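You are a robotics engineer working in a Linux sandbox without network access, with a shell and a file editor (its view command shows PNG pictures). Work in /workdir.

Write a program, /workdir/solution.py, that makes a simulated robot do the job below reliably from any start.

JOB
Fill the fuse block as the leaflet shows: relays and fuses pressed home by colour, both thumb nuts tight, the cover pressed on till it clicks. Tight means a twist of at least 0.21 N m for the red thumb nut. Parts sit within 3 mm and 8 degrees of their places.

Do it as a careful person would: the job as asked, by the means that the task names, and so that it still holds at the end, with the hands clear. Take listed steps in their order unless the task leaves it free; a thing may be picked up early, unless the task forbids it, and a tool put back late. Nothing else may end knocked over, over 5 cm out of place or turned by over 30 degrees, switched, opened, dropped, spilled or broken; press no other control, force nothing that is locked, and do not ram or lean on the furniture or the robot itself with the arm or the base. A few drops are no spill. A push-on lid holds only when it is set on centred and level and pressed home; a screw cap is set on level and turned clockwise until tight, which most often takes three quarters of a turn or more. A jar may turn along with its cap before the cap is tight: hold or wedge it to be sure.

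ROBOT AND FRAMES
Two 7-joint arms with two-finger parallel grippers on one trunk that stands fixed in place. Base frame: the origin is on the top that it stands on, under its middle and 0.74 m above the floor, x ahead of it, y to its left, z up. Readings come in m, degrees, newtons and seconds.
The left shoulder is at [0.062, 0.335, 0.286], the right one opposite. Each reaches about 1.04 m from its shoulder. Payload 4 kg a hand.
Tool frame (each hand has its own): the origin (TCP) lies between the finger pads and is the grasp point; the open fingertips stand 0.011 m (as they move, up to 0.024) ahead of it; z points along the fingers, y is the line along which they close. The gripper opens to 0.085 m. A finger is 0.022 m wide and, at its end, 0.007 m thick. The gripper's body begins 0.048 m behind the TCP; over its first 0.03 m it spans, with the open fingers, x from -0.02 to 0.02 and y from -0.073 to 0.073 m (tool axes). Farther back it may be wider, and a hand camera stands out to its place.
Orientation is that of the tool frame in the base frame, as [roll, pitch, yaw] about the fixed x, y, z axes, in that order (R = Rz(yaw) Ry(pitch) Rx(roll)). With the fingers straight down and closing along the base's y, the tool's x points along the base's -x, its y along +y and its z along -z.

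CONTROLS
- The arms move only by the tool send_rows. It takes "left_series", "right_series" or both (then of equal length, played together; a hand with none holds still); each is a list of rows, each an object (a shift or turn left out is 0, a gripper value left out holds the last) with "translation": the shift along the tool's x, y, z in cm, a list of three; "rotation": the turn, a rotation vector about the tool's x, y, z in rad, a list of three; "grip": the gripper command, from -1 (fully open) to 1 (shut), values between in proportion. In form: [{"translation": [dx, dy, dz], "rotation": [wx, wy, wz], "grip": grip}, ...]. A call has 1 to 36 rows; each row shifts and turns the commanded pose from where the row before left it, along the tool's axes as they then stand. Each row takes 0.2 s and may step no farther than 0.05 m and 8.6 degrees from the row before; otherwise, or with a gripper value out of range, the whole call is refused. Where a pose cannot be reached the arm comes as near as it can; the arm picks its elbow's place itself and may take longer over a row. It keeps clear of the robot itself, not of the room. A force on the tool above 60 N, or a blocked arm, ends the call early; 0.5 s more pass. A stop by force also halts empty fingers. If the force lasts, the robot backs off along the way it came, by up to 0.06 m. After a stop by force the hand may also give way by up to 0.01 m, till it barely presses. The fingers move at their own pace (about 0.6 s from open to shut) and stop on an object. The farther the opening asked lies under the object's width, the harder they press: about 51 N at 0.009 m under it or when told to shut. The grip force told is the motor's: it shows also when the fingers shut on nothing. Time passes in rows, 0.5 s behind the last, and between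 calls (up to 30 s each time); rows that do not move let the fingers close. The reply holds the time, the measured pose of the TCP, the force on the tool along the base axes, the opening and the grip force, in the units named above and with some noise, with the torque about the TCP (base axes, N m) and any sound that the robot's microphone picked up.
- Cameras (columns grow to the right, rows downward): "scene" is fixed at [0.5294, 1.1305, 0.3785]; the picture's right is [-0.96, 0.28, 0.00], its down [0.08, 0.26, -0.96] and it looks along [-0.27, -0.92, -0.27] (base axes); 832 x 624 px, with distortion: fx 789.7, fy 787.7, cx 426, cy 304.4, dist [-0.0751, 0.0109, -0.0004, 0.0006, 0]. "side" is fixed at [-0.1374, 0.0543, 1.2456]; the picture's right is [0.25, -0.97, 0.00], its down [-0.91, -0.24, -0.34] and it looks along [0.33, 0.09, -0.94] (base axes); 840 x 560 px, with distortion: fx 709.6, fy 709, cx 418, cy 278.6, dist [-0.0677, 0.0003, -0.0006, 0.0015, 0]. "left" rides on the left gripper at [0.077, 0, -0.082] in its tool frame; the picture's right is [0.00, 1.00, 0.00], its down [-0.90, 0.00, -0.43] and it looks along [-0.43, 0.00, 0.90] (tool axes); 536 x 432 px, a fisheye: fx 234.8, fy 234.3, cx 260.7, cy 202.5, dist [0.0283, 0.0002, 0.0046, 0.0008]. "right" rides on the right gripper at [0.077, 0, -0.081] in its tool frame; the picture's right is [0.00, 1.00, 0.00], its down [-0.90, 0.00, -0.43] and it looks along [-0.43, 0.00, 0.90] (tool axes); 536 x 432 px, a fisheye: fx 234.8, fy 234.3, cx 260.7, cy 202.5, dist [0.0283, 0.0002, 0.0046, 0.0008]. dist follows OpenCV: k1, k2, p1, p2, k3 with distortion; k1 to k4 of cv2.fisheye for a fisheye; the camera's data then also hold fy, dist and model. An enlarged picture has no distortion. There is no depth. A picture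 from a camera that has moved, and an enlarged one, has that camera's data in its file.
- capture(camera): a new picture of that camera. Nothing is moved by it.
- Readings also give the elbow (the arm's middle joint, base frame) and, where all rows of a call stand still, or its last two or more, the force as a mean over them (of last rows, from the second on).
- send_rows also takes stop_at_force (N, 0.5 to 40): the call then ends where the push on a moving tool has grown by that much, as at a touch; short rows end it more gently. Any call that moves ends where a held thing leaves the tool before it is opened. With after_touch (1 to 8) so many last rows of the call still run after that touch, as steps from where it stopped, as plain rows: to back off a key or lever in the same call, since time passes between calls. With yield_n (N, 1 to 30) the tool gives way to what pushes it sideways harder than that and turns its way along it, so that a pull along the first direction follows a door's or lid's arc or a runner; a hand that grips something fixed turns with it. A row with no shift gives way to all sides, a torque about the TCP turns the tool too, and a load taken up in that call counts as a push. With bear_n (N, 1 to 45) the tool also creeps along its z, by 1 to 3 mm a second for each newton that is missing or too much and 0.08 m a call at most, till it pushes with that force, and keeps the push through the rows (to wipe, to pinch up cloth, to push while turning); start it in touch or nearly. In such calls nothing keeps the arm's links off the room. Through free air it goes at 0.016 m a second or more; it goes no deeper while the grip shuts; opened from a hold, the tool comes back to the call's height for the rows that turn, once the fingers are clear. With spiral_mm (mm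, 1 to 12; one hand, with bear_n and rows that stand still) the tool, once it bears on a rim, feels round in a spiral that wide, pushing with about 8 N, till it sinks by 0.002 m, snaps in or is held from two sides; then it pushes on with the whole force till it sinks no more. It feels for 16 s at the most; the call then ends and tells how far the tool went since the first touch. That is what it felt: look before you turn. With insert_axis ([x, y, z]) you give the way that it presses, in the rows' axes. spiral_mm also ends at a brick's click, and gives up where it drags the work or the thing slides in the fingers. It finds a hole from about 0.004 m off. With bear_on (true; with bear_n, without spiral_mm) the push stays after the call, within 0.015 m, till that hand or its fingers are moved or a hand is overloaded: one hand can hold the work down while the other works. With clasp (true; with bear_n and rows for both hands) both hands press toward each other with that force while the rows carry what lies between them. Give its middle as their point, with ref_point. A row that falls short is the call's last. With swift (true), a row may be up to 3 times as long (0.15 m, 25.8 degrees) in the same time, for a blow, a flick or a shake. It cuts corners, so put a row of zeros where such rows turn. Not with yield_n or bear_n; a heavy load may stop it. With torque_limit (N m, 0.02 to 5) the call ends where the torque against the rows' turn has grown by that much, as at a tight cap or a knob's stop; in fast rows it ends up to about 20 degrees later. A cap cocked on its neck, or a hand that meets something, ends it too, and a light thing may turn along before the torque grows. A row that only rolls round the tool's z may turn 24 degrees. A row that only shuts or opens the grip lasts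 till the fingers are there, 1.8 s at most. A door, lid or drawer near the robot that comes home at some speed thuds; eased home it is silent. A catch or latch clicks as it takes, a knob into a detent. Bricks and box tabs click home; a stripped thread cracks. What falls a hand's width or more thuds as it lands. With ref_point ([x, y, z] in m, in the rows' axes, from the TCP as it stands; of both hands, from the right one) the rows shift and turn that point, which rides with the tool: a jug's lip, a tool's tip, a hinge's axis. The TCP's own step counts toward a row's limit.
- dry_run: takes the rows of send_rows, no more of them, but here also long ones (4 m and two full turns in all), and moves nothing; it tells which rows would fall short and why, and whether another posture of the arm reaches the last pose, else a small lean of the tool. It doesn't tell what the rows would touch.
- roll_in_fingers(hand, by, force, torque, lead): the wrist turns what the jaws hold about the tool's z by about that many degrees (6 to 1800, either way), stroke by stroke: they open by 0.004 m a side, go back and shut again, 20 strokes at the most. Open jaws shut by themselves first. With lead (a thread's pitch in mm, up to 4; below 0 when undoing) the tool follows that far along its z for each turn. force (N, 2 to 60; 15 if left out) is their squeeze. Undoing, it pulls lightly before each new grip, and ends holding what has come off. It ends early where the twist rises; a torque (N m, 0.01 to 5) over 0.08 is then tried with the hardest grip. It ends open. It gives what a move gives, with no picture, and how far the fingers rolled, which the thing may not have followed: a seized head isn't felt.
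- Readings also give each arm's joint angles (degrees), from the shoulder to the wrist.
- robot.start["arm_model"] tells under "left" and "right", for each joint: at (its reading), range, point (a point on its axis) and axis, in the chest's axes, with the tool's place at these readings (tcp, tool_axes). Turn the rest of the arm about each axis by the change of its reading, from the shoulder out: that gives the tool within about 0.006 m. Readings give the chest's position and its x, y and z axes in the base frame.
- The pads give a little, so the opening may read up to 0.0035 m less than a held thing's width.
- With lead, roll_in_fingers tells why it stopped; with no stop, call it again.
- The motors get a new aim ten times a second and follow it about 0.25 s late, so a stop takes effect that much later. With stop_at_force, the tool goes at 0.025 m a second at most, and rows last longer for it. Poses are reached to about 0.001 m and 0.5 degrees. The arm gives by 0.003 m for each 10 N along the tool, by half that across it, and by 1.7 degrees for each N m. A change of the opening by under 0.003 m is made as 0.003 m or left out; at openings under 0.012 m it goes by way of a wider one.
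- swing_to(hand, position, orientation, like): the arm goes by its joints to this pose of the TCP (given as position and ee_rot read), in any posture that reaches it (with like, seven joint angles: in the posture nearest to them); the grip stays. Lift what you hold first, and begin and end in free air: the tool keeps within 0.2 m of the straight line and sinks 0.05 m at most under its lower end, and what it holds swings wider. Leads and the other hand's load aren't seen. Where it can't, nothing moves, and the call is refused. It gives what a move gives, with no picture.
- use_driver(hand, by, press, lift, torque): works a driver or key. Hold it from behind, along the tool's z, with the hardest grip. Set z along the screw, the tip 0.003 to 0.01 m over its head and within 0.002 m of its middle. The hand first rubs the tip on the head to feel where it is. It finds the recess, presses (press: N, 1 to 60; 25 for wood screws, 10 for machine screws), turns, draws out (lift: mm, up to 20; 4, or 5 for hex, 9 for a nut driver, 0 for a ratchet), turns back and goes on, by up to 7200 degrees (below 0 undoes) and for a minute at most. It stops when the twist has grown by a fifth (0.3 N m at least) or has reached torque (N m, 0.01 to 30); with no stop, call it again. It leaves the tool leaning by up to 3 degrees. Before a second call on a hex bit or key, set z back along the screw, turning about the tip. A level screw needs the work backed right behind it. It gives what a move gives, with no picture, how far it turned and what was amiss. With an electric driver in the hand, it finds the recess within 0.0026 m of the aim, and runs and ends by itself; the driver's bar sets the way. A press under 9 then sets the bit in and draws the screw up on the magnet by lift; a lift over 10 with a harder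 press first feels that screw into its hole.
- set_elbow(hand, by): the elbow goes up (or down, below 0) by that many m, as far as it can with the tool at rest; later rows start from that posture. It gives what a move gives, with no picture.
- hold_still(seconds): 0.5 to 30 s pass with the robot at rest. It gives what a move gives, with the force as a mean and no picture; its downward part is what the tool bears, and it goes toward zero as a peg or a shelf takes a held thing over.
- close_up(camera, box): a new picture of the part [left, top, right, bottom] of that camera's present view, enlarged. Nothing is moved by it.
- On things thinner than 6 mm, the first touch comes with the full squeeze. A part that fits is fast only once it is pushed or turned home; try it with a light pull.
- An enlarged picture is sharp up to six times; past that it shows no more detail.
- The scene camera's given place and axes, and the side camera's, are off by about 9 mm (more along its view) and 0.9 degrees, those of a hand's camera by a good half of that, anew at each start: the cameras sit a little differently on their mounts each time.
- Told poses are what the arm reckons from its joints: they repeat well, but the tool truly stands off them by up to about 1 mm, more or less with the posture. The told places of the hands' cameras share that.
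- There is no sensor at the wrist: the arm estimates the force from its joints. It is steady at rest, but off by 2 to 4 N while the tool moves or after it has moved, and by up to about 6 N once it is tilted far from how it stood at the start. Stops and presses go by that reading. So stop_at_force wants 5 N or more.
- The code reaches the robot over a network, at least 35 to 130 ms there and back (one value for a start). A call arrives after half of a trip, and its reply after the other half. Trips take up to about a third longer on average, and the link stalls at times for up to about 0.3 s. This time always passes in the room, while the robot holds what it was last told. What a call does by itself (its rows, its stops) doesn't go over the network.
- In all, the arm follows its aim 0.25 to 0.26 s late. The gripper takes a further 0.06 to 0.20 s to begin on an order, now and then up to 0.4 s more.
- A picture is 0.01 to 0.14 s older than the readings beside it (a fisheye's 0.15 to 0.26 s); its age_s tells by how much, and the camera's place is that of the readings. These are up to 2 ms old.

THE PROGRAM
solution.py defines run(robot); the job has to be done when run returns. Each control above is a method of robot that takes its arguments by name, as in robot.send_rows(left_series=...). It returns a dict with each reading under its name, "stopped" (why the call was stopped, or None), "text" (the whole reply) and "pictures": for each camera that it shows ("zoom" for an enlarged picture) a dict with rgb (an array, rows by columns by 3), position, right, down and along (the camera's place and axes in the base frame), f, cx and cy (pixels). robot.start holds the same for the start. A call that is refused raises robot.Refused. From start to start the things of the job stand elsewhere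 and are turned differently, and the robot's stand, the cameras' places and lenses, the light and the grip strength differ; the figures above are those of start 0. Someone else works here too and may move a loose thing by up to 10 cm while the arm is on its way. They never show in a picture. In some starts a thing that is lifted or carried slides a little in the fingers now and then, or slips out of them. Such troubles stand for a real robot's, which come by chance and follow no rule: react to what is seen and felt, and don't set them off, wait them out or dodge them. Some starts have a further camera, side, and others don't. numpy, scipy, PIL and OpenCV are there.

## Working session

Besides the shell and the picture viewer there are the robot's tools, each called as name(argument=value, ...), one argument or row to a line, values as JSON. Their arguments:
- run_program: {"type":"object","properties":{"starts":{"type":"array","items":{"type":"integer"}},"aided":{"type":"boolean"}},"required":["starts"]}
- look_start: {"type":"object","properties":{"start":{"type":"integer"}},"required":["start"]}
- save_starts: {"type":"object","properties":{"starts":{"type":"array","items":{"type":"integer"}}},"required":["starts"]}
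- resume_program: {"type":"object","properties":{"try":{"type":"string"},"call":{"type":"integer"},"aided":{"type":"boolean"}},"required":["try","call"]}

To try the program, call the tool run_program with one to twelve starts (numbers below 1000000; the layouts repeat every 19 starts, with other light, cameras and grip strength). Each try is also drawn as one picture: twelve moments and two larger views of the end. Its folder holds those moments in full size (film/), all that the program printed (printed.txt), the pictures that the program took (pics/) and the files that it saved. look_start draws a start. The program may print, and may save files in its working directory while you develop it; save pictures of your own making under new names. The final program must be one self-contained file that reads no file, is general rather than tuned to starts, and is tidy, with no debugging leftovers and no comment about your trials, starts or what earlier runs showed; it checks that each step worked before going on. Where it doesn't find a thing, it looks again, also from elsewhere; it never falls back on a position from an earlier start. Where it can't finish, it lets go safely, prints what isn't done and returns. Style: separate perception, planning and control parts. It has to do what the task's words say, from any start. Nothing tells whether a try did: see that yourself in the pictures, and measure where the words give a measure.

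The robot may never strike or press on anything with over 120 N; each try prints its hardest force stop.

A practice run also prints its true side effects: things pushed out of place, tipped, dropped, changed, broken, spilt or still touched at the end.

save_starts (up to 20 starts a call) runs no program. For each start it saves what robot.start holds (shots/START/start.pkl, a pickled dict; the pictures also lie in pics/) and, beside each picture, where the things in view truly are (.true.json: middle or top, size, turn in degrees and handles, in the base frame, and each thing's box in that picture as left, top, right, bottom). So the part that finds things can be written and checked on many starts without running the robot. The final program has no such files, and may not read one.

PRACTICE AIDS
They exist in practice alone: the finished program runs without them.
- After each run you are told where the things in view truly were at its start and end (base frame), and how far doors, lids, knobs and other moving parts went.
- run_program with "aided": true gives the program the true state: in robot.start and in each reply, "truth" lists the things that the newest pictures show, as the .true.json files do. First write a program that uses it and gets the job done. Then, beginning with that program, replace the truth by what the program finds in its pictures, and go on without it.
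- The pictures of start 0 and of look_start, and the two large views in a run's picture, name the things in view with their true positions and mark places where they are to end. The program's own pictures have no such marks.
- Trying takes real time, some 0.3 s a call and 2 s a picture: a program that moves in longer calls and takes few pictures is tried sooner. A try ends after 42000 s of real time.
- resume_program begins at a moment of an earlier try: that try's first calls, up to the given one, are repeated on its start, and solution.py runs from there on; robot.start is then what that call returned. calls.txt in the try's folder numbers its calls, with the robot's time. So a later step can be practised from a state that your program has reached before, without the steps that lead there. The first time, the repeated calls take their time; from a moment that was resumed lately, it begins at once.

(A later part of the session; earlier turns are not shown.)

```bash
cd /workdir && P=runs/008_start14/pics; python mont.py v/m8a.png 4 $P/023*zoom.png $P/026*zoom.png $P/030*zoom.png $P/041*zoom.png $P/044*zoom.png $P/048*zoom.png $P/052*zoom.png $P/056*zoom.png; python mont.py v/m8b.png 3 $P/072*zoom.png $P/075*zoom.png $P/080*zoom.png $P/121*zoom.png $P/123*zoom.png $P/129*zoom.png;  python mont.py v/m8c.png 3 $P/142*zoom.png $P/145*zoom.png $P/150*zoom.png $P/168*zoom.png $P/171*zoom.png $P/176*zoom.png; cat mont.py; cat meas.py; cat ba0.py ba1.py ba2.py
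```

```text
import sys,glob
from PIL import Image, ImageDraw
out=sys.argv[1]; cols=int(sys.argv[2]); fs=sys.argv[3:]
ims=[Image.open(f).convert('RGB') for f in fs]
w=max(i.size[0] for i in ims); h=max(i.size[1] for i in ims)
rows=(len(ims)+cols-1)//cols
M=Image.new('RGB',(w*cols,h*rows))
for j,(f,im) in enumerate(zip(fs,ims)):
    ImageDraw.Draw(im).text((3,3),f.split('/')[-1],fill='yellow')
    M.paste(im,((j%cols)*w,(j//cols)*h))
M.save(out)
import pickle,numpy as np,cv2,sys
from scipy.spatial import ConvexHull
from scipy.optimize import least_squares
from scipy.spatial.transform import Rotation as Rot
from sweep import mk,rect
np.set_printoptions(precision=2,suppress=True,linewidth=160)
D=pickle.load(open('runs/007_start14/views.pkl','rb'))
def V(name): return [mk(z,*pr) for n,z,pr,_ in D if n==name]
def proj(v,P):
    q=(P-v['c'])@v['A']; return q[...,:2]/q[...,2:]*v['f']+v['c0']
def box(w,d,z0,z1,r=0,x=0,y=0): return (np.array([[x+a*(w/2-r),y+b*(d/2-r),z] for a in(-1,1) for b in(-1,1) for z in(z0+r,z1-r)]),r)
def cyl(d,z0,z1,r=0,x=0,y=0,n=32): return (np.array([[x+(d/2-r)*np.cos(a),y+(d/2-r)*np.sin(a),z] for a in np.arange(n)*2*np.pi/n for z in(z0+r,z1-r)]),r)
def pin(w,t,L,c,tw,x=0,y=0,turn=False):
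    P=np.array([[a*ww/2,b*tt/2,z] for a in(-1,1) for b in(-1,1) for ww,tt,z in((w,t,0),(w,t,-L+c),(tw,t*0.3,-L))])
    if turn: P=P[:,[1,0,2]]
    return (P+[x,y,0],0)
def sd(poly,pts):
    e=np.roll(poly,-1,0)-poly; n=np.c_[e[:,1],-e[:,0]]/np.linalg.norm(e,axis=1)[:,None]
    s=((pts[:,None]-poly)*n).sum(-1).max(1)
    t=np.clip(((pts[:,None]-poly)*e).sum(-1)/(e*e).sum(-1),0,1); d=np.linalg.norm(pts[:,None]-poly-t[...,None]*e,axis=-1).min(1)
    return np.where(s>0,d,s)
def outline(v,W):
    uv=proj(v,W); return uv[ConvexHull(uv).vertices]
def fit(name,model,g0,pose,free,decals=(),rng=(1.5,1.0,0.6,0.4,0.3),views=None,out='v/a.png',prior=0.15):
    Vs=views or V(name); keys=list(g0); x=np.r_[np.zeros(6),[g0[k] for k in keys]]; x0=x.copy()
    def world(x):
        R=Rot.from_rotvec(np.radians(x[3:6]*free[3:])).as_matrix()@pose[1]; t=pose[0]+x[:3]*free[:3]
        return [((P@R.T+t)/1000,r) for P,r in model(**dict(zip(keys,x[6:])))],R,t
    def ppm(v,W): return v['f']/((W.mean(0)-v['c'])@v['A'][:,2])/1000
    for L in rng:
        S,_,_=world(x); obs=[]
        for vi,v in enumerate(Vs):
            im=cv2.GaussianBlur(v['rgb'].astype(np.float32),(0,0),0.8)
            O=[outline(v,W) for W,r in S]
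            for k,(W,r) in enumerate(S):
                s=ppm(v,W); poly=O[k]; e=np.roll(poly,-1,0)-poly; pts=[];ns=[]
                for a,d in zip(poly,e):
                    l=np.linalg.norm(d); m=int(np.ceil(l/5))
                    if l<1.5: continue
                    for t in (np.arange(m)+.5)/m: n=np.array([d[1],-d[0]])/l; pts.append(a+d*t+n*r*s); ns.append(n)
                pts=np.array(pts); ns=np.array(ns); ok=(pts.min(1)>10)&(pts.max(1)<525)
                for j,(W2,r2) in enumerate(S):
                    if j!=k and k not in decals and j not in decals: ok&=sd(O[j],pts)-r2*s>0.3*s
                pts,ns=pts[ok],ns[ok]
                if not len(pts): continue
                ss=np.arange(-L*s-1,L*s+1.01,0.25); G=(pts[:,None]+ns[:,None]*ss[:,None]).astype(np.float32)
                pr=cv2.remap(im,G[...,0],G[...,1],cv2.INTER_CUBIC); g=np.linalg.norm(pr[:,4:]-pr[:,:-4],axis=-1); i=(g*np.exp(-0.5*(ss[2:-2]/(L*s))**2)).argmax(1); good=g[np.arange(len(i)),i]>5
                obs.append((vi,k,(pts+ns*ss[2:-2][i][:,None])[good]))
        def res(x):
            S,_,_=world(x)
            return np.concatenate([sd(outline(Vs[vi],S[k][0]),p)/ppm(Vs[vi],S[k][0])-S[k][1] for vi,k,p in obs if len(p)]+[(x-x0)*np.r_[[0.001]*6,[prior]*len(keys)]])
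        r=least_squares(res,x,loss='cauchy',f_scale=L/4,diff_step=None,max_nfev=15); x=r.x
    S,R,t=world(x); print(name,'mad %.3f'%np.median(np.abs(r.fun)),'t',t,'rpy',Rot.from_matrix(R).as_euler('xyz',degrees=True),{k:round(float(a),2) for k,a in zip(keys,x[6:])})
    ims=[]
    for v in Vs[:3]:
        im=v['rgb'].copy()
        for W,r in S:
            poly=outline(v,W); c=np.array([[np.cos(a),np.sin(a)] for a in np.arange(12)*np.pi/6])*r*ppm(v,W); P=(poly[:,None]+c).reshape(-1,2); P=cv2.convexHull(P.astype(np.float32))
            cv2.polylines(im,[(P*16).astype(np.int32)],True,(255,0,255),1,cv2.LINE_AA,4)
        ims.append(im)
    return np.hstack(ims+[0*ims[0]]*(3-len(ims)))
def E(*a): return Rot.from_euler('xyz',a,degrees=True).as_matrix()
def plane(v,uv,z):
    r=v['A']@np.r_[(np.array(uv)-v['c0'])/v['f'],1]; return (v['c']+r*(z/1000-v['c'][2])/r[2])*1000
def fuse(w,d,h,wh,dh,hh,px,pw,pl,pc,ptw,r,pt=0.7): return [box(w,d,0,h-hh+r*2,r),box(wh,dh,h-hh,h,r),pin(pw,pt,pl,pc,ptw,-px),pin(pw,pt,pl,pc,ptw,px)]
def relay(w,h,r,pl,pc,ptw): return [box(w,w,0,h,r),pin(6.3,.8,pl,pc,ptw,0,7.9),pin(6.3,.8,pl,pc,ptw,-8.3,0,True),pin(6.3,.8,pl,pc,ptw,8.3,0,True),pin(6.3,.8,pl,pc,ptw,0,-8.3,True)]
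def lying(c,heading,roll,zc,tilt=0):
    R=E(0,0,heading)@E(0,tilt,0)@np.array([[0,0,1.],[1,0,0],[0,1,0]])@E(0,0,roll); return np.array(c)-R[:,2]*zc,R
A=np.ones(6)
if __name__=='__main__':
    v=V('blade')[1]; a=plane(v,(243,260),5); b=plane(v,(345,425),2); print(a,b); hd=np.degrees(np.arctan2(*(a-b)[1::-1])); print(hd)
    o=[fit('blade',fuse,dict(w=18.,d=4.2,h=12.,wh=19.1,dh=5.1,hh=2.,px=4.6,pw=5.2,pl=6.5,pc=1.3,ptw=3.6,r=.3),lying([150,65,2.4],hd,0,2.8,-2),A)]
    v=V('maxi')[1]; a=plane(v,(388,230),9); b=plane(v,(190,450),4); hd=np.degrees(np.arctan2(*(a-b)[1::-1])); print(hd)
    o+=[fit('maxi',fuse,dict(w=28.,d=8.,h=21.6,wh=29.2,dh=8.9,hh=2.5,px=8.13,pw=8,pl=12.7,pc=1.3,ptw=6.4,r=.4),lying([348,82,4.3],hd,0,4.4,-1),A)]
    for roll in (90,270): o+=[fit('relay',relay,dict(w=28.,h=25.,r=1.2,pl=11.,pc=1.3,ptw=4.7),lying([476,-36,14],-18,roll,7),A)]
    cv2.imwrite('v/a.png',cv2.resize(np.vstack(o),None,fx=.7,fy=.7,interpolation=cv2.INTER_AREA)[...,::-1])
import pickle,numpy as np,cv2
from scipy.spatial.transform import Rotation as Rot
from scipy.optimize import least_squares
from scipy.spatial import cKDTree
np.set_printoptions(precision=2,suppress=True,linewidth=160)
d=pickle.load(open('runs/006_start14/block_views.pkl','rb'))
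def slots(z,dist):
    g=cv2.cvtColor(z['rgb'],cv2.COLOR_RGB2GRAY).astype(np.float32)
    ppm=z['f']/dist/1000
    g=cv2.GaussianBlur(g,(0,0),0.7)
    k=int(4.5*ppm)|1
    bg=cv2.morphologyEx(g,cv2.MORPH_CLOSE,cv2.getStructuringElement(cv2.MORPH_ELLIPSE,(k,k)))
    r=1-g/np.maximum(bg,1)
    n,lab,st,c=cv2.connectedComponentsWithStats((r>0.35).astype(np.uint8))
    out=[]
    for i in range(1,n):
        a=st[i,4]/ppm**2
        if not 3<a<45: continue
        x,y,w,h=st[i,:4]
        if x<3 or y<3 or x+w>532 or y+h>532: continue
        m=lab==i
        ring=cv2.dilate(m.astype(np.uint8),np.ones((k,k),np.uint8)).astype(bool)&~cv2.dilate(m.astype(np.uint8),np.ones((k//2|1,k//2|1),np.uint8)).astype(bool)
        v=g[ring]
        if np.percentile(v,10)<0.75*np.median(v) or np.median(v)<70 or np.median(v)>170: continue
        ys,xs=np.nonzero(m); w_=r[m]-0.3
        out.append([xs@w_/w_.sum(),ys@w_/w_.sum()])
    return np.array(out).reshape(-1,2)
V=[]
for z,(p,R) in d:
    A=np.array([z['right'],z['down'],z['along']]).T; A=Rot.from_matrix(A).as_matrix()
    uv=slots(z,z['position'][2]-0.045)
    V.append(dict(uv=uv,c=z['position'],A=A,f=z['f'],c0=np.array([z['cx'],z['cy']]),p=p,R=R))
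print([len(v['uv']) for v in V])
pickle.dump(V,open('ba_views.pkl','wb'))
img=np.full((900,1400,3),255,np.uint8)
for j,v in enumerate(V):
    r=np.c_[(v['uv']-v['c0'])/v['f'],np.ones(len(v['uv']))]@v['A'].T
    P=v['c']+r*((0.036-v['c'][2])/r[:,2])[:,None]
    col=[int(x) for x in cv2.applyColorMap(np.uint8([[j//4*32]]),cv2.COLORMAP_HSV)[0,0]]
    for q in P: cv2.circle(img,(int((0.37-q[1])*5000),int((0.42-q[0])*5000)),3,col,-1)
cv2.imwrite('v/a.png',img)
import pickle,numpy as np,cv2
from scipy.spatial.transform import Rotation as Rot
from scipy.optimize import least_squares
from scipy.spatial import cKDTree
np.set_printoptions(precision=2,suppress=True,linewidth=160)
V=pickle.load(open('ba_views.pkl','rb'))
h,M,_=pickle.load(open('ba_res.pkl','rb'))
M=M+[0,0,0.018]
def cam(v,h,mode):
    if mode=='cam': c,A=v['c'],v['A']
    else:
        A=v['R']@Rot.from_euler('xyz',[-25.5,0,90],degrees=True).as_matrix(); c=v['p']+v['R']@[0.077,0,-0.0813]
    return c+A@h[:3], A@Rot.from_rotvec(h[3:6]).as_matrix()
def proj(v,c,A,P):
    q=(P-c)@A; return q[:,:2]/q[:,2:]*v['f']+v['c0']
def onplane(v,c,A,z):
    r=np.c_[(v['uv']-v['c0'])/v['f'],np.ones(len(v['uv']))]@A.T
    return c+r*((z-c[2])/r[:,2])[:,None]
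def assoc(h,M,mode,search,tol):
    out=[]
    for v in V:
        c,A=cam(v,h,mode)
        P=onplane(v,c,A,0.047)[:,:2]
        Mp=c+(M-c)*((0.047-c[2])/(M[:,2]-c[2]))[:,None]; t=cKDTree(Mp[:,:2])
        g=np.arange(-search,search+1e-9,0.001); G=np.stack(np.meshgrid(g,g),-1).reshape(-1,2)
        dd,_=t.query(P[None]+G[:,None]); s=np.exp(-(dd/0.002)**2).sum(1)
        dd,ii=t.query(P+G[s.argmax()]); k=dd<tol
        out.append((v['uv'][k],ii[k]))
    return out
for mode in ('cam','tool'):
  h=np.array([0,-0.005,0,0,0,0.]); Mx=M.copy()
  for it in range(3):
    AS=assoc(h,Mx,mode,0.016 if it==0 else 0.002,0.003)
    def res(x,per=False):
        o=[]; x=x/1000
        for j,(v,(uv,ii)) in enumerate(zip(V,AS)):
            c,A=cam(v,x,mode); P=x[6:].reshape(-1,3)[ii]
            e=(proj(v,c,A,P)-uv)*(0.16/v['f']*1000)
            o.append(e if per else e.ravel())
        return o if per else np.concatenate(o)
    r=least_squares(res,np.r_[h,Mx.ravel()]*1000,method='lm' if it<2 else 'trf',loss='linear' if it<2 else 'soft_l1',f_scale=0.3)
    h=r.x[:6]/1000; Mx=r.x[6:].reshape(-1,3)/1000
    print(mode,it,h[:3]*1000,np.degrees(h[3:]),'cost',r.cost)
  for j,e in enumerate(res(r.x,True)): print(j,len(e),e.mean(0),e.std(0),end=' | ' if j%3<2 else '\n')
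  c=Mx[8:12].mean(0); u=Mx[16:20].mean(0)-Mx[:4].mean(0); yaw=np.arctan2(u[1],u[0]); print('yaw',np.degrees(yaw),c*1000)
  L=(Mx-[c[0],c[1],0])@Rot.from_euler('z',yaw).as_matrix()*1000
  if mode=='tool': print(L.T)
exec(open('ba1.py').read().split("for mode in")[0])
h=np.array([0.00049,-0.00454,0.00061,*np.radians([.65,-.68,.04])])
def model(g):
    L=[]
    for i in range(5):
        x=(i-2)*g[0]; L+=[(x,g[1],g[4]),(x-g[2],0,g[4]),(x+g[2],0,g[4]),(x,g[3],g[4])]
    for i in range(4): L+=[(g[5]+i*g[6]+s*g[7],g[8],g[9]) for s in(-1,1)]
    for i in range(6): L+=[(g[10]+i*g[11]+s*g[12],g[13],g[14]) for s in(-1,1)]
    return np.array(L)/1000
def world(x):
    return model(x[9:])@Rot.from_euler('z',x[8],degrees=True).as_matrix().T+[x[6]/1000,x[7]/1000,0]
x=np.r_[h*1000,357.8,239.7,-92.2,47.4,8,8.3,-8.4,47.2,-101,38.5,8.1,-60,48.6,-108,25.8,4.6,-98,42.7]
for it in range(3):
    AS=assoc(x[:6]/1000,world(x),'tool',0.0,0.003)
    def res(x):
        o=[];W=world(x)
        for v,(uv,ii) in zip(V,AS):
            c,A=cam(v,x[:6]/1000,'tool'); o.append(((proj(v,c,A,W[ii])-uv)*(0.16/v['f']*1000)).ravel())
        return np.concatenate(o)
    r=least_squares(res,x,loss='soft_l1',f_scale=0.2); x=r.x; print(len(r.fun)//2,r.fun.std(),x)
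np.save('cal14.npy',x)
```

View /workdir/v/m8a.png

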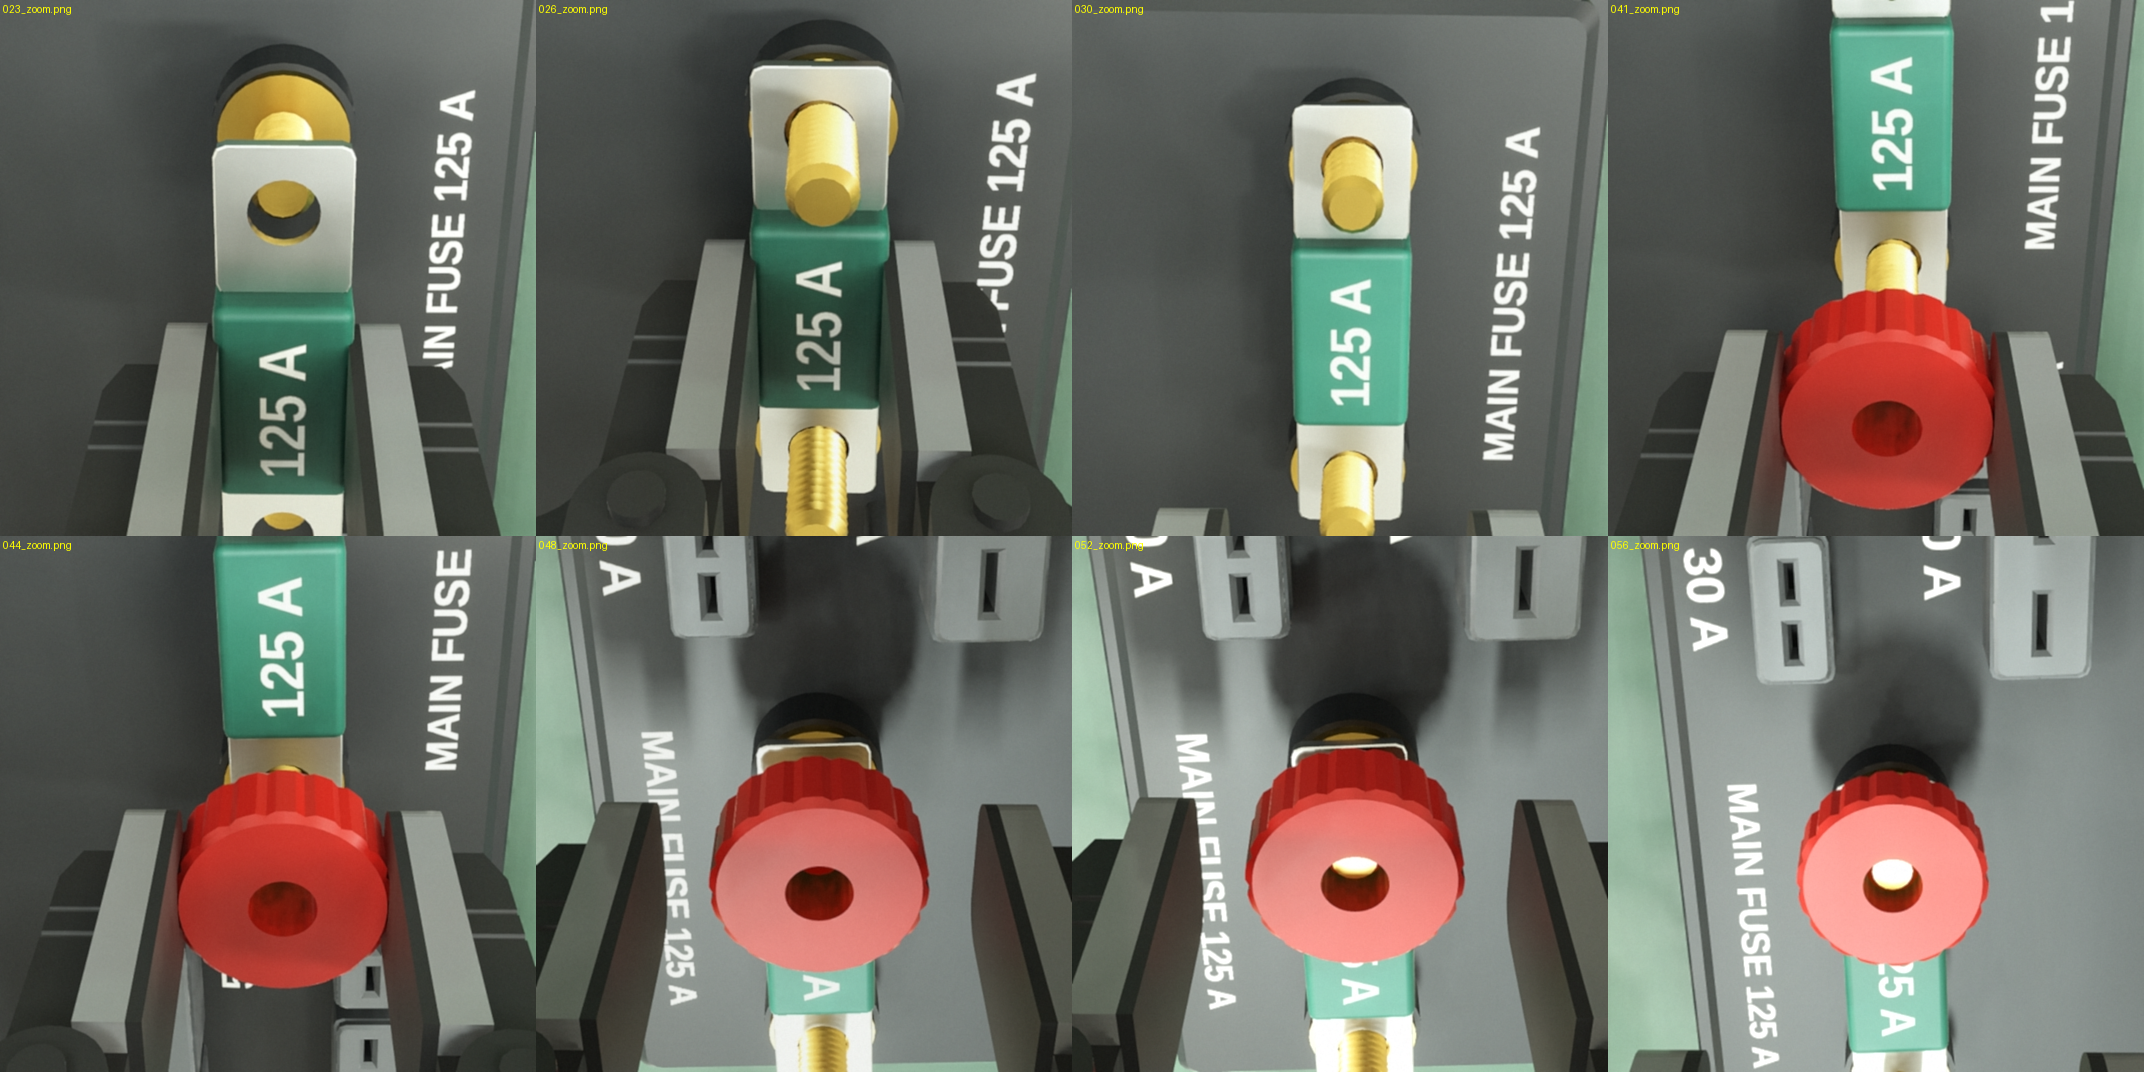

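View /workdir/v/m8b.png

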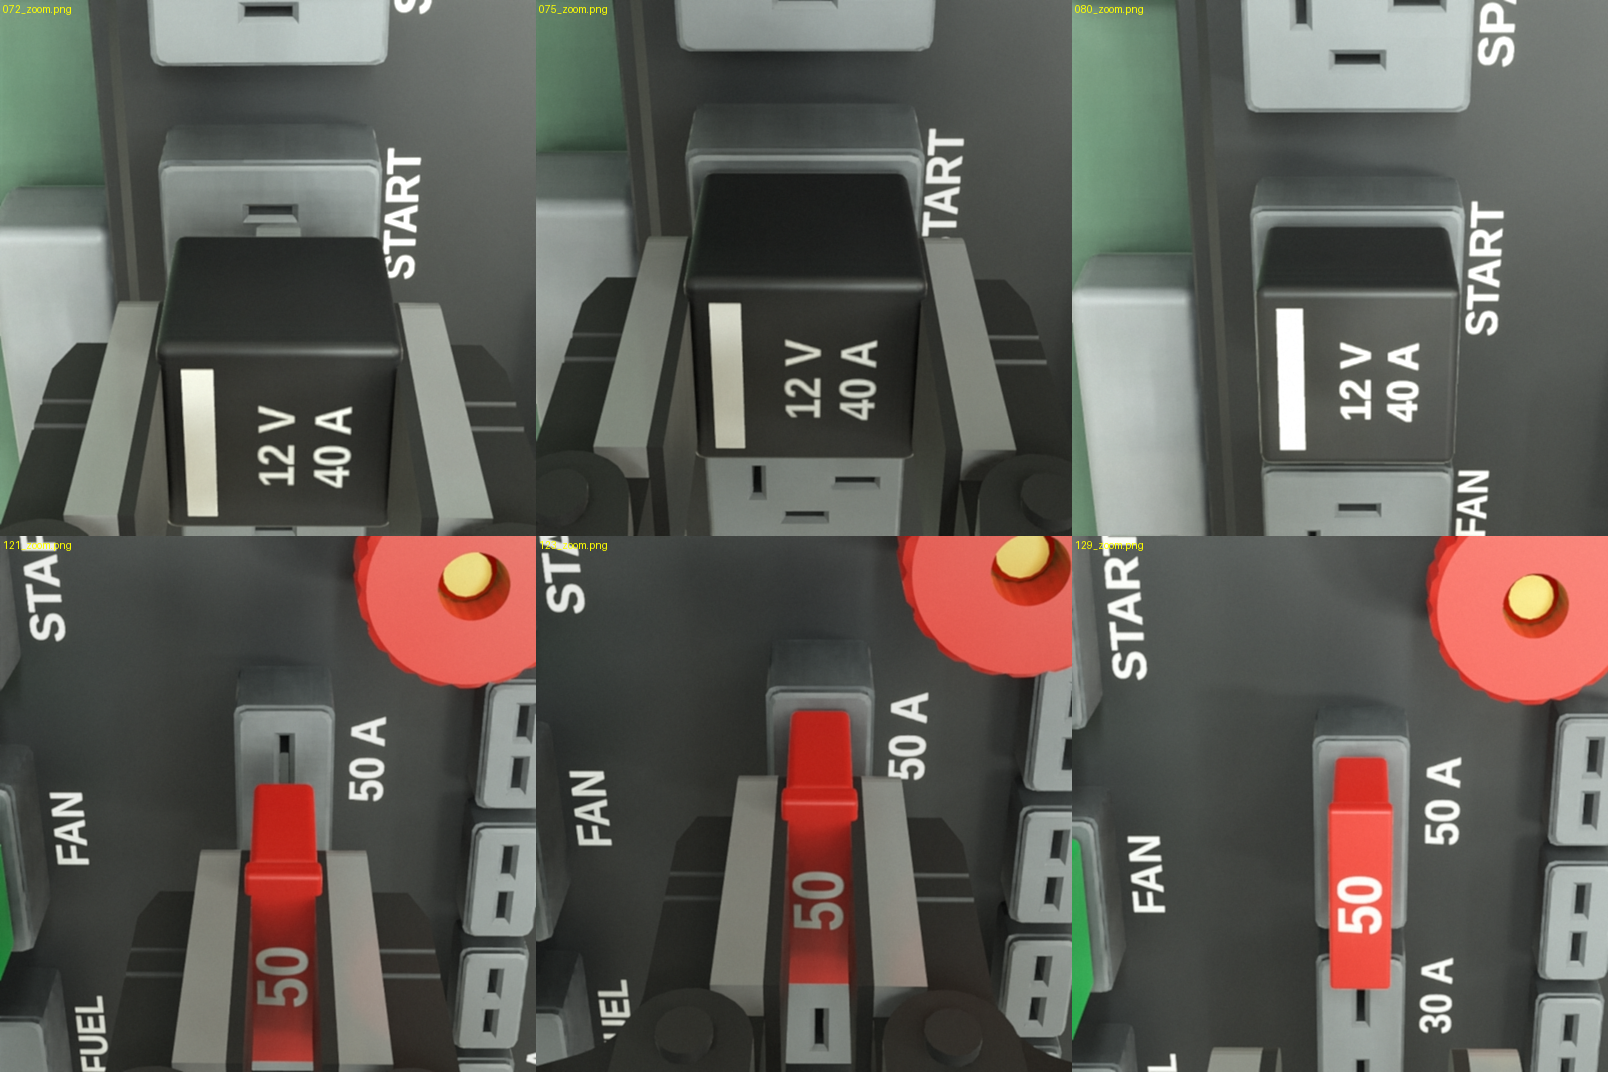

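View /workdir/v/m8c.png

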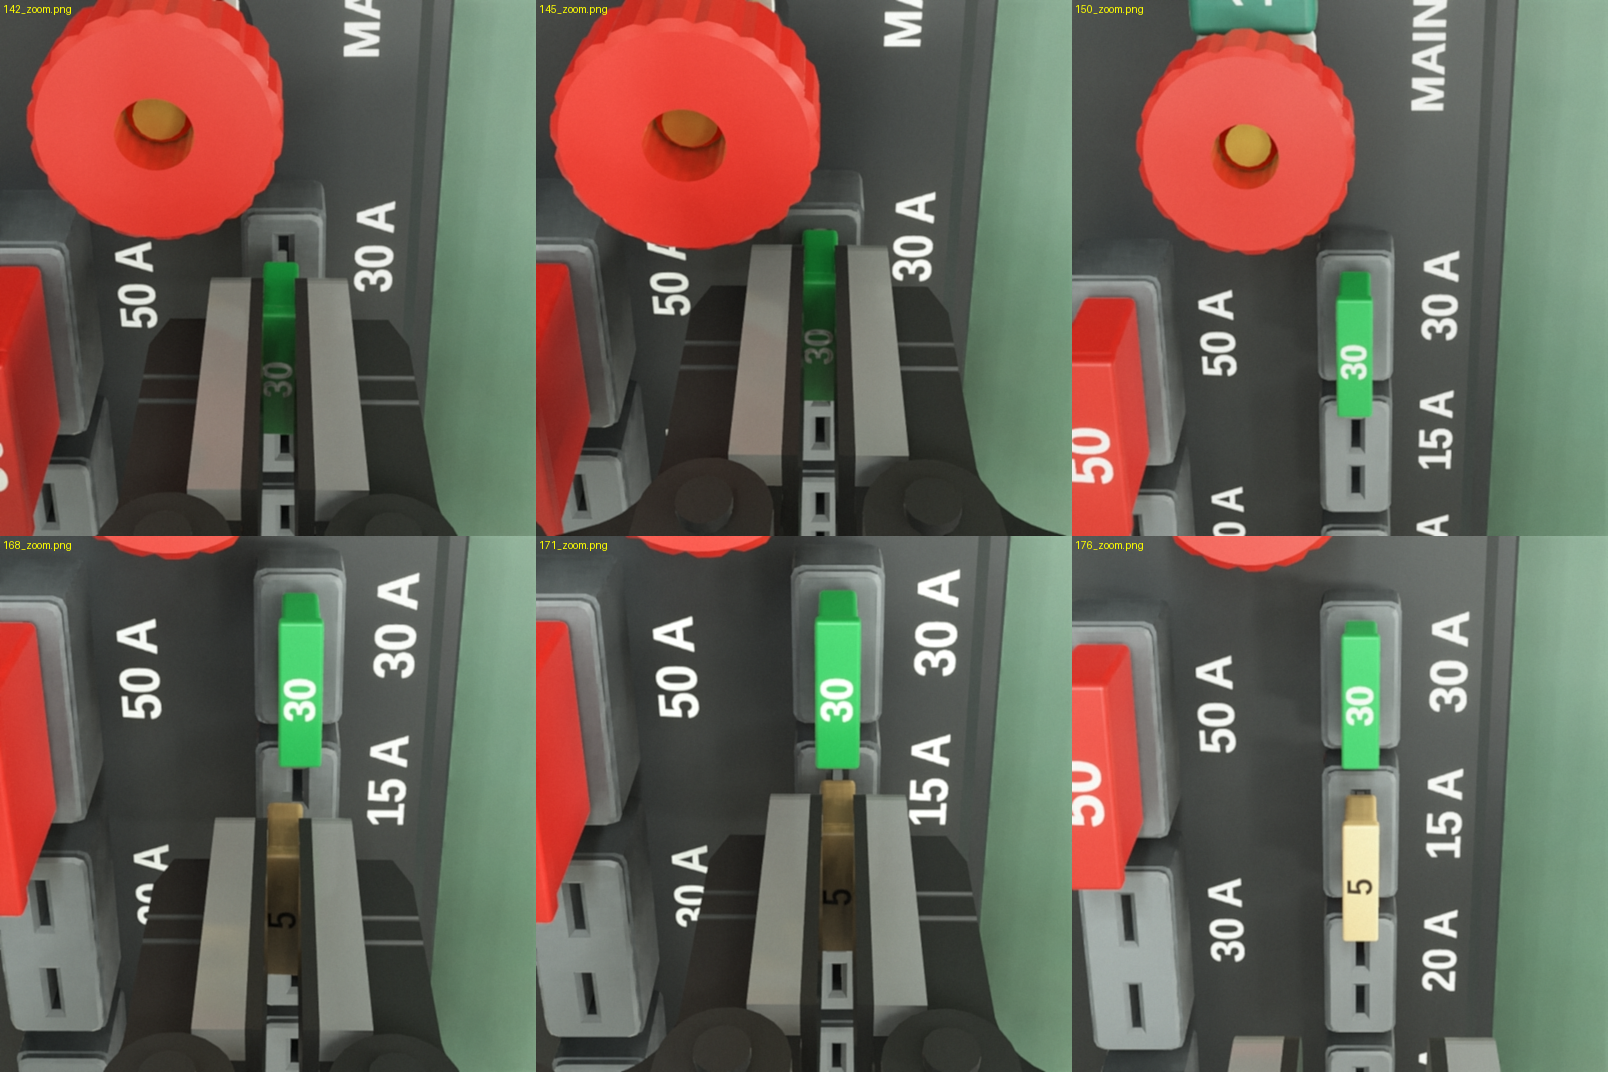

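View /workdir/start0/pics/000_side.png

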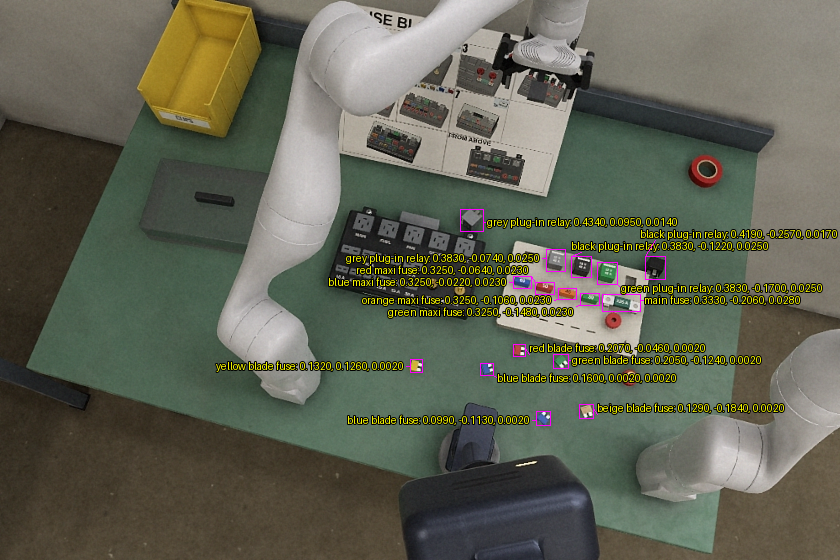

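View /workdir/start0/pics/000_scene.png

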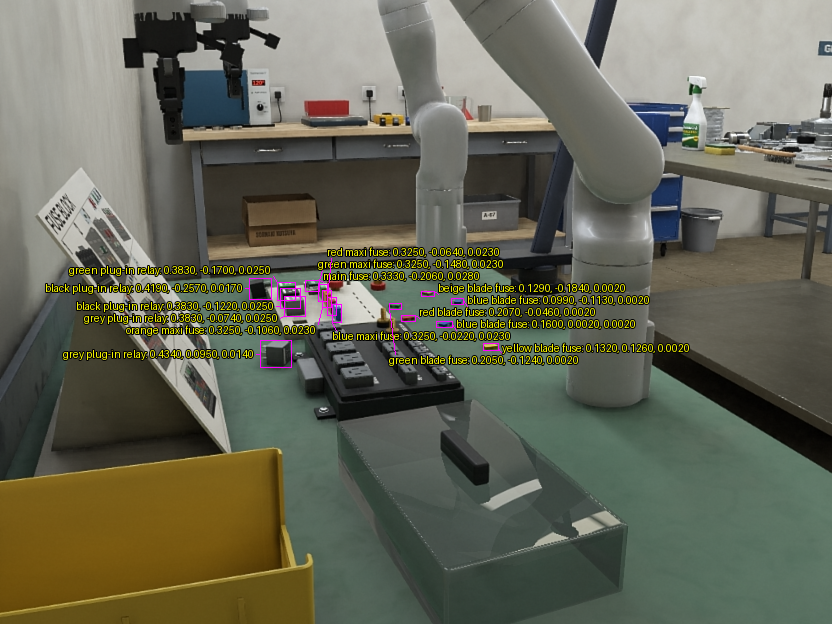

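```bash
cd /workdir && cat dump.py; python dump.py 2>/dev/null | cut -c1-220 | head -60; ls shots/0 shots/0/pics pics v; cat sweep.py
```

```text
import json,glob,pickle
for i in range(19):
    th={}
    for f in sorted(glob.glob(f'shots/{i}/pics/*.true.json')):
        d=json.load(open(f))
        for t in d['things']:
            k=(t['name'],tuple(t.get('centre',t.get('top',[]))))
            th[k]=t
    s=pickle.load(open(f'shots/{i}/start.pkl','rb'))
    print('== start',i,len(th), s['left_position'],s['right_position'], 'scene',s['pictures']['scene']['position'],'side',s['pictures']['side']['position'])
    for k in sorted(th):
        t=th[k]
        if t['tilt']!=0 or 'fuse' not in t['name'] and 'relay' not in t['name'] or t['name']=='main fuse':
            print('  ',t['name'],t.get('centre'),t['yaw'],t['tilt'],t['foot_top_z'],{a:b for a,b in t.items() if a not in('name','centre','yaw','tilt','foot_top_z','box','size')})
== start 0 16 [0.5419, 0.0388, 0.3105] [0.4263, -0.5359, 0.3541] scene [0.5294 1.1305 0.3785] side [-0.1374  0.0543  1.2456]
   beige blade fuse [0.129, -0.184, 0.002] 120.0 88 [0.0, 0.005] {}
   black plug-in relay [0.419, -0.257, 0.017] -5.0 100 [0.0, 0.034] {}
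   blue blade fuse [0.099, -0.113, 0.002] -117.0 88 [0.0, 0.005] {}
   blue blade fuse [0.16, 0.002, 0.002] -151.0 88 [0.0, 0.005] {}
   green blade fuse [0.205, -0.124, 0.002] 143.0 88 [0.0, 0.005] {}
   grey plug-in relay [0.434, 0.095, 0.014] -30.0 90 [0.0, 0.028] {}
   main fuse [0.333, -0.206, 0.028] -90.0 0 [0.023, 0.034] {}
   red blade fuse [0.207, -0.046, 0.002] -175.0 88 [0.0, 0.005] {}
   yellow blade fuse [0.132, 0.126, 0.002] 179.0 88 [0.0, 0.005] {}
== start 1 16 [0.5383, 0.0751, 0.2993] [0.3637, -0.2814, 0.3686] scene [-0.0602 -0.5037  0.826 ] side [0.4555 0.9533 0.7428]
   beige blade fuse [0.083, -0.129, 0.002] 154.0 88 [0.0, 0.005] {}
   blue blade fuse [0.189, 0.123, 0.002] 91.0 88 [0.0, 0.005] {}
   green blade fuse [0.354, 0.097, 0.002] -8.0 88 [0.0, 0.005] {}
   main fuse [0.352, -0.202, 0.028] -89.0 0 [0.023, 0.034] {}
   red blade fuse [0.112, -0.057, 0.002] -159.0 88 [0.0, 0.005] {}
   yellow blade fuse [0.138, 0.133, 0.002] -146.0 88 [0.0, 0.005] {}
== start 2 16 [0.4585, -0.0347, 0.3704] [0.4047, -0.4825, 0.2844] scene [ 0.0095 -0.1424  1.1935] side [0.1281 1.1463 0.3568]
   blue blade fuse [0.121, -0.101, 0.002] 174.0 88 [0.0, 0.005] {}
   blue blade fuse [0.367, 0.041, 0.002] -41.0 88 [0.0, 0.005] {}
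   green blade fuse [0.128, 0.075, 0.002] -57.0 88 [0.0, 0.005] {}
   main fuse [0.385, -0.223, 0.028] -85.0 0 [0.023, 0.034] {}
   red blade fuse [0.09, -0.051, 0.002] -125.0 88 [0.0, 0.005] {}
   yellow blade fuse [0.277, 0.037, 0.002] -15.0 88 [0.0, 0.005] {}
== start 3 16 [0.4581, 0.0412, 0.3705] [0.4746, -0.4443, 0.3101] scene [ 0.4893 -0.8976  0.3996] side [-0.1578  1.2346  0.3993]
   beige blade fuse [0.09, -0.099, 0.002] 114.0 88 [0.0, 0.005] {}
   blue blade fuse [0.137, 0.128, 0.002] -174.0 88 [0.0, 0.005] {}
   blue blade fuse [0.196, -0.113, 0.002] 176.0 88 [0.0, 0.005] {}
   green blade fuse [0.174, -0.018, 0.002] -175.0 88 [0.0, 0.005] {}
   grey plug-in relay [0.417, 0.085, 0.014] 153.0 90 [0.0, 0.028] {}
   main fuse [0.333, -0.156, 0.028] -90.0 0 [0.023, 0.034] {}
   yellow blade fuse [0.131, 0.036, 0.002] 21.0 88 [0.0, 0.005] {}
== start 4 16 [0.4563, 0.0567, 0.3705] [0.4134, -0.3526, 0.2954] scene [-0.2442 -0.4932  0.7209] side [ 0.1907 -0.0588  1.1663]
   black plug-in relay [0.36, -0.227, 0.014] 163.0 90 [0.0, 0.028] {}
   blue blade fuse [0.095, -0.083, 0.002] -42.0 88 [0.0, 0.005] {}
   green plug-in relay [0.509, -0.129, 0.014] -121.0 90 [0.0, 0.028] {}
   grey plug-in relay [0.441, 0.036, 0.014] 104.0 90 [0.0, 0.028] {}
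   main fuse [0.333, -0.156, 0.028] -90.0 0 [0.023, 0.034] {}
   red blade fuse [0.178, -0.039, 0.002] 165.0 88 [0.0, 0.005] {}
== start 5 16 [0.5411, 0.0546, 0.3163] [0.4592, -0.428, 0.3416] scene [-0.1846 -0.4149  1.0071] side [ 0.3455 -0.7082  0.8315]
   beige blade fuse [0.161, -0.079, 0.002] -142.0 88 [0.0, 0.005] {}
   black plug-in relay [0.425, -0.263, 0.014] -25.0 90 [0.0, 0.028] {}
   blue blade fuse [0.158, 0.082, 0.002] -34.0 88 [0.0, 0.005] {}
   grey plug-in relay [0.448, 0.075, 0.014] 85.0 90 [0.0, 0.028] {}
   main fuse [0.333, -0.156, 0.028] -90.0 0 [0.023, 0.034] {}
== start 6 16 [0.4594, 0.0236, 0.3706] [0.4584, -0.4622, 0.3448] scene [-0.2967 -0.4239  1.0782] side [-0.0405  0.1133  1.2717]
   beige blade fuse [-0.001, -0.087, 0.002] 8.0 88 [0.0, 0.005] {}
   black plug-in relay [0.39, -0.269, 0.014] 165.0 90 [0.0, 0.028] {}
   blue blade fuse [0.125, 0.055, 0.002] 124.0 88 [0.0, 0.005] {}
   blue blade fuse [0.153, -0.043, 0.002] -162.0 88 [0.0, 0.005] {}
   blue maxi fuse [0.305, 0.037, 0.004] -27.0 89 [-0.001, 0.009] {}
   grey plug-in relay [0.396, -0.037, 0.014] -56.0 90 [0.0, 0.028] {}
   main fuse [0.283, -0.206, 0.028] -90.0 0 [0.023, 0.034] {}
   red blade fuse [0.087, 0.003, 0.002] -30.0 88 [0.0, 0.005] {}
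   yellow blade fuse [0.125, 0.155, 0.002] -56.0 88 [0.0, 0.005] {}
== start 7 16 [0.4526, 0.0812, 0.2842] [0.4554, -0.2963, 0.3195] scene [0.1237 1.2071 0.5708] side [-0.2219 -0.485   0.839 ]
   beige blade fuse [0.103, -0.095, 0.002] 23.0 88 [0.0, 0.005] {}
   black plug-in relay [0.484, -0.158, 0.014] -45.0 90 [0.0, 0.028] {}
   blue blade fuse [0.078, -0.029, 0.002] 78.0 88 [0.0, 0.005] {}
   blue blade fuse [0.15, 0.091, 0.002] -31.0 88 [0.0, 0.005] {}
pics:

shots/0:
pics
start.pkl

shots/0/pics:
000_left.json
000_left.png
000_left.true.json
000_right.json
000_right.png
000_right.true.json
000_scene.json
000_scene.png
000_scene.true.json
000_side.json
000_side.png
000_side.true.json

v:
a.png
b.png
m8a.png
m8b.png
m8c.png
scene0.png
scene1.png
scene2.png
side0.png
side1.png
side2.png
import pickle,numpy as np,cv2
from scipy.spatial.transform import Rotation as Rot
x=np.load('cal14.npy'); h=x[:6]/1000
def mk(z,p,R,h=h):
    A=R@Rot.from_euler('xyz',[-25.5,0,90],degrees=True).as_matrix(); c=p+R@[0.077,0,-0.0813]
    return dict(c=c+A@h[:3],A=A@Rot.from_rotvec(h[3:6]).as_matrix(),f=z['f'],c0=np.array([z['cx'],z['cy']]),rgb=z['rgb'])
def rect(v,P):
    q=(P-v['c'])@v['A']; uv=(q[...,:2]/q[...,2:]*v['f']+v['c0']).astype(np.float32)
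    im=cv2.remap(v['rgb'],uv[...,0],uv[...,1],cv2.INTER_LINEAR).astype(np.float32)
    im[(uv.min(-1)<0)|(uv.max(-1)>535)]=np.nan
    return im
if __name__=='__main__':
    import warnings; warnings.simplefilter('ignore')
    V=[mk(z,p,R) for z,(p,R) in pickle.load(open('runs/006_start14/block_views.pkl','rb'))]
    Rb=Rot.from_euler('z',x[8],degrees=True).as_matrix(); o=np.array([x[6],x[7],0])/1000
    def grid(x0,x1,y0,y1,z,s):
        X,Y=np.meshgrid(np.arange(x0,x1,1/s),np.arange(y1,y0,-1/s)); return np.stack([X,Y,0*X+z],-1)/1000@Rb.T+o
    def var(box,z):
        st=np.array([rect(v,grid(*box,z,3)).mean(-1) for v in V]); st=np.array([s for s in st if not np.isnan(s).any()])
        st=(st-st.mean((1,2),keepdims=True))/st.std((1,2),keepdims=True)
        return np.median(st,0).std()
    for name,box in [('text',(50,110,-112,-100)),('textFAN',(-12,12,-32,-22))]:
        zs=np.arange(28,46,0.5); s=[var(box,z) for z in zs]; print(name,zs[np.argmax(s)])
    zt=zs[np.argmax(s)]
    G=grid(-135,135,-125,55,zt,6); im=np.concatenate([np.nanmedian([rect(v,G[i:i+60]) for v in V],0) for i in range(0,len(G),60)]); im=np.nan_to_num(im).astype(np.uint8).copy()
    for X in range(-130,135,10): cv2.line(im,((X+135)*6,0),((X+135)*6,12),(255,255,0),1); cv2.putText(im,str(X),((X+135)*6-10,24),0,0.35,(255,255,0))
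    for Y in range(-120,55,10): cv2.line(im,(0,(55-Y)*6),(12,(55-Y)*6),(255,255,0),1); cv2.putText(im,str(Y),(14,(55-Y)*6+3),0,0.35,(255,255,0))
    cv2.imwrite('v/a.png',im[...,::-1])
```

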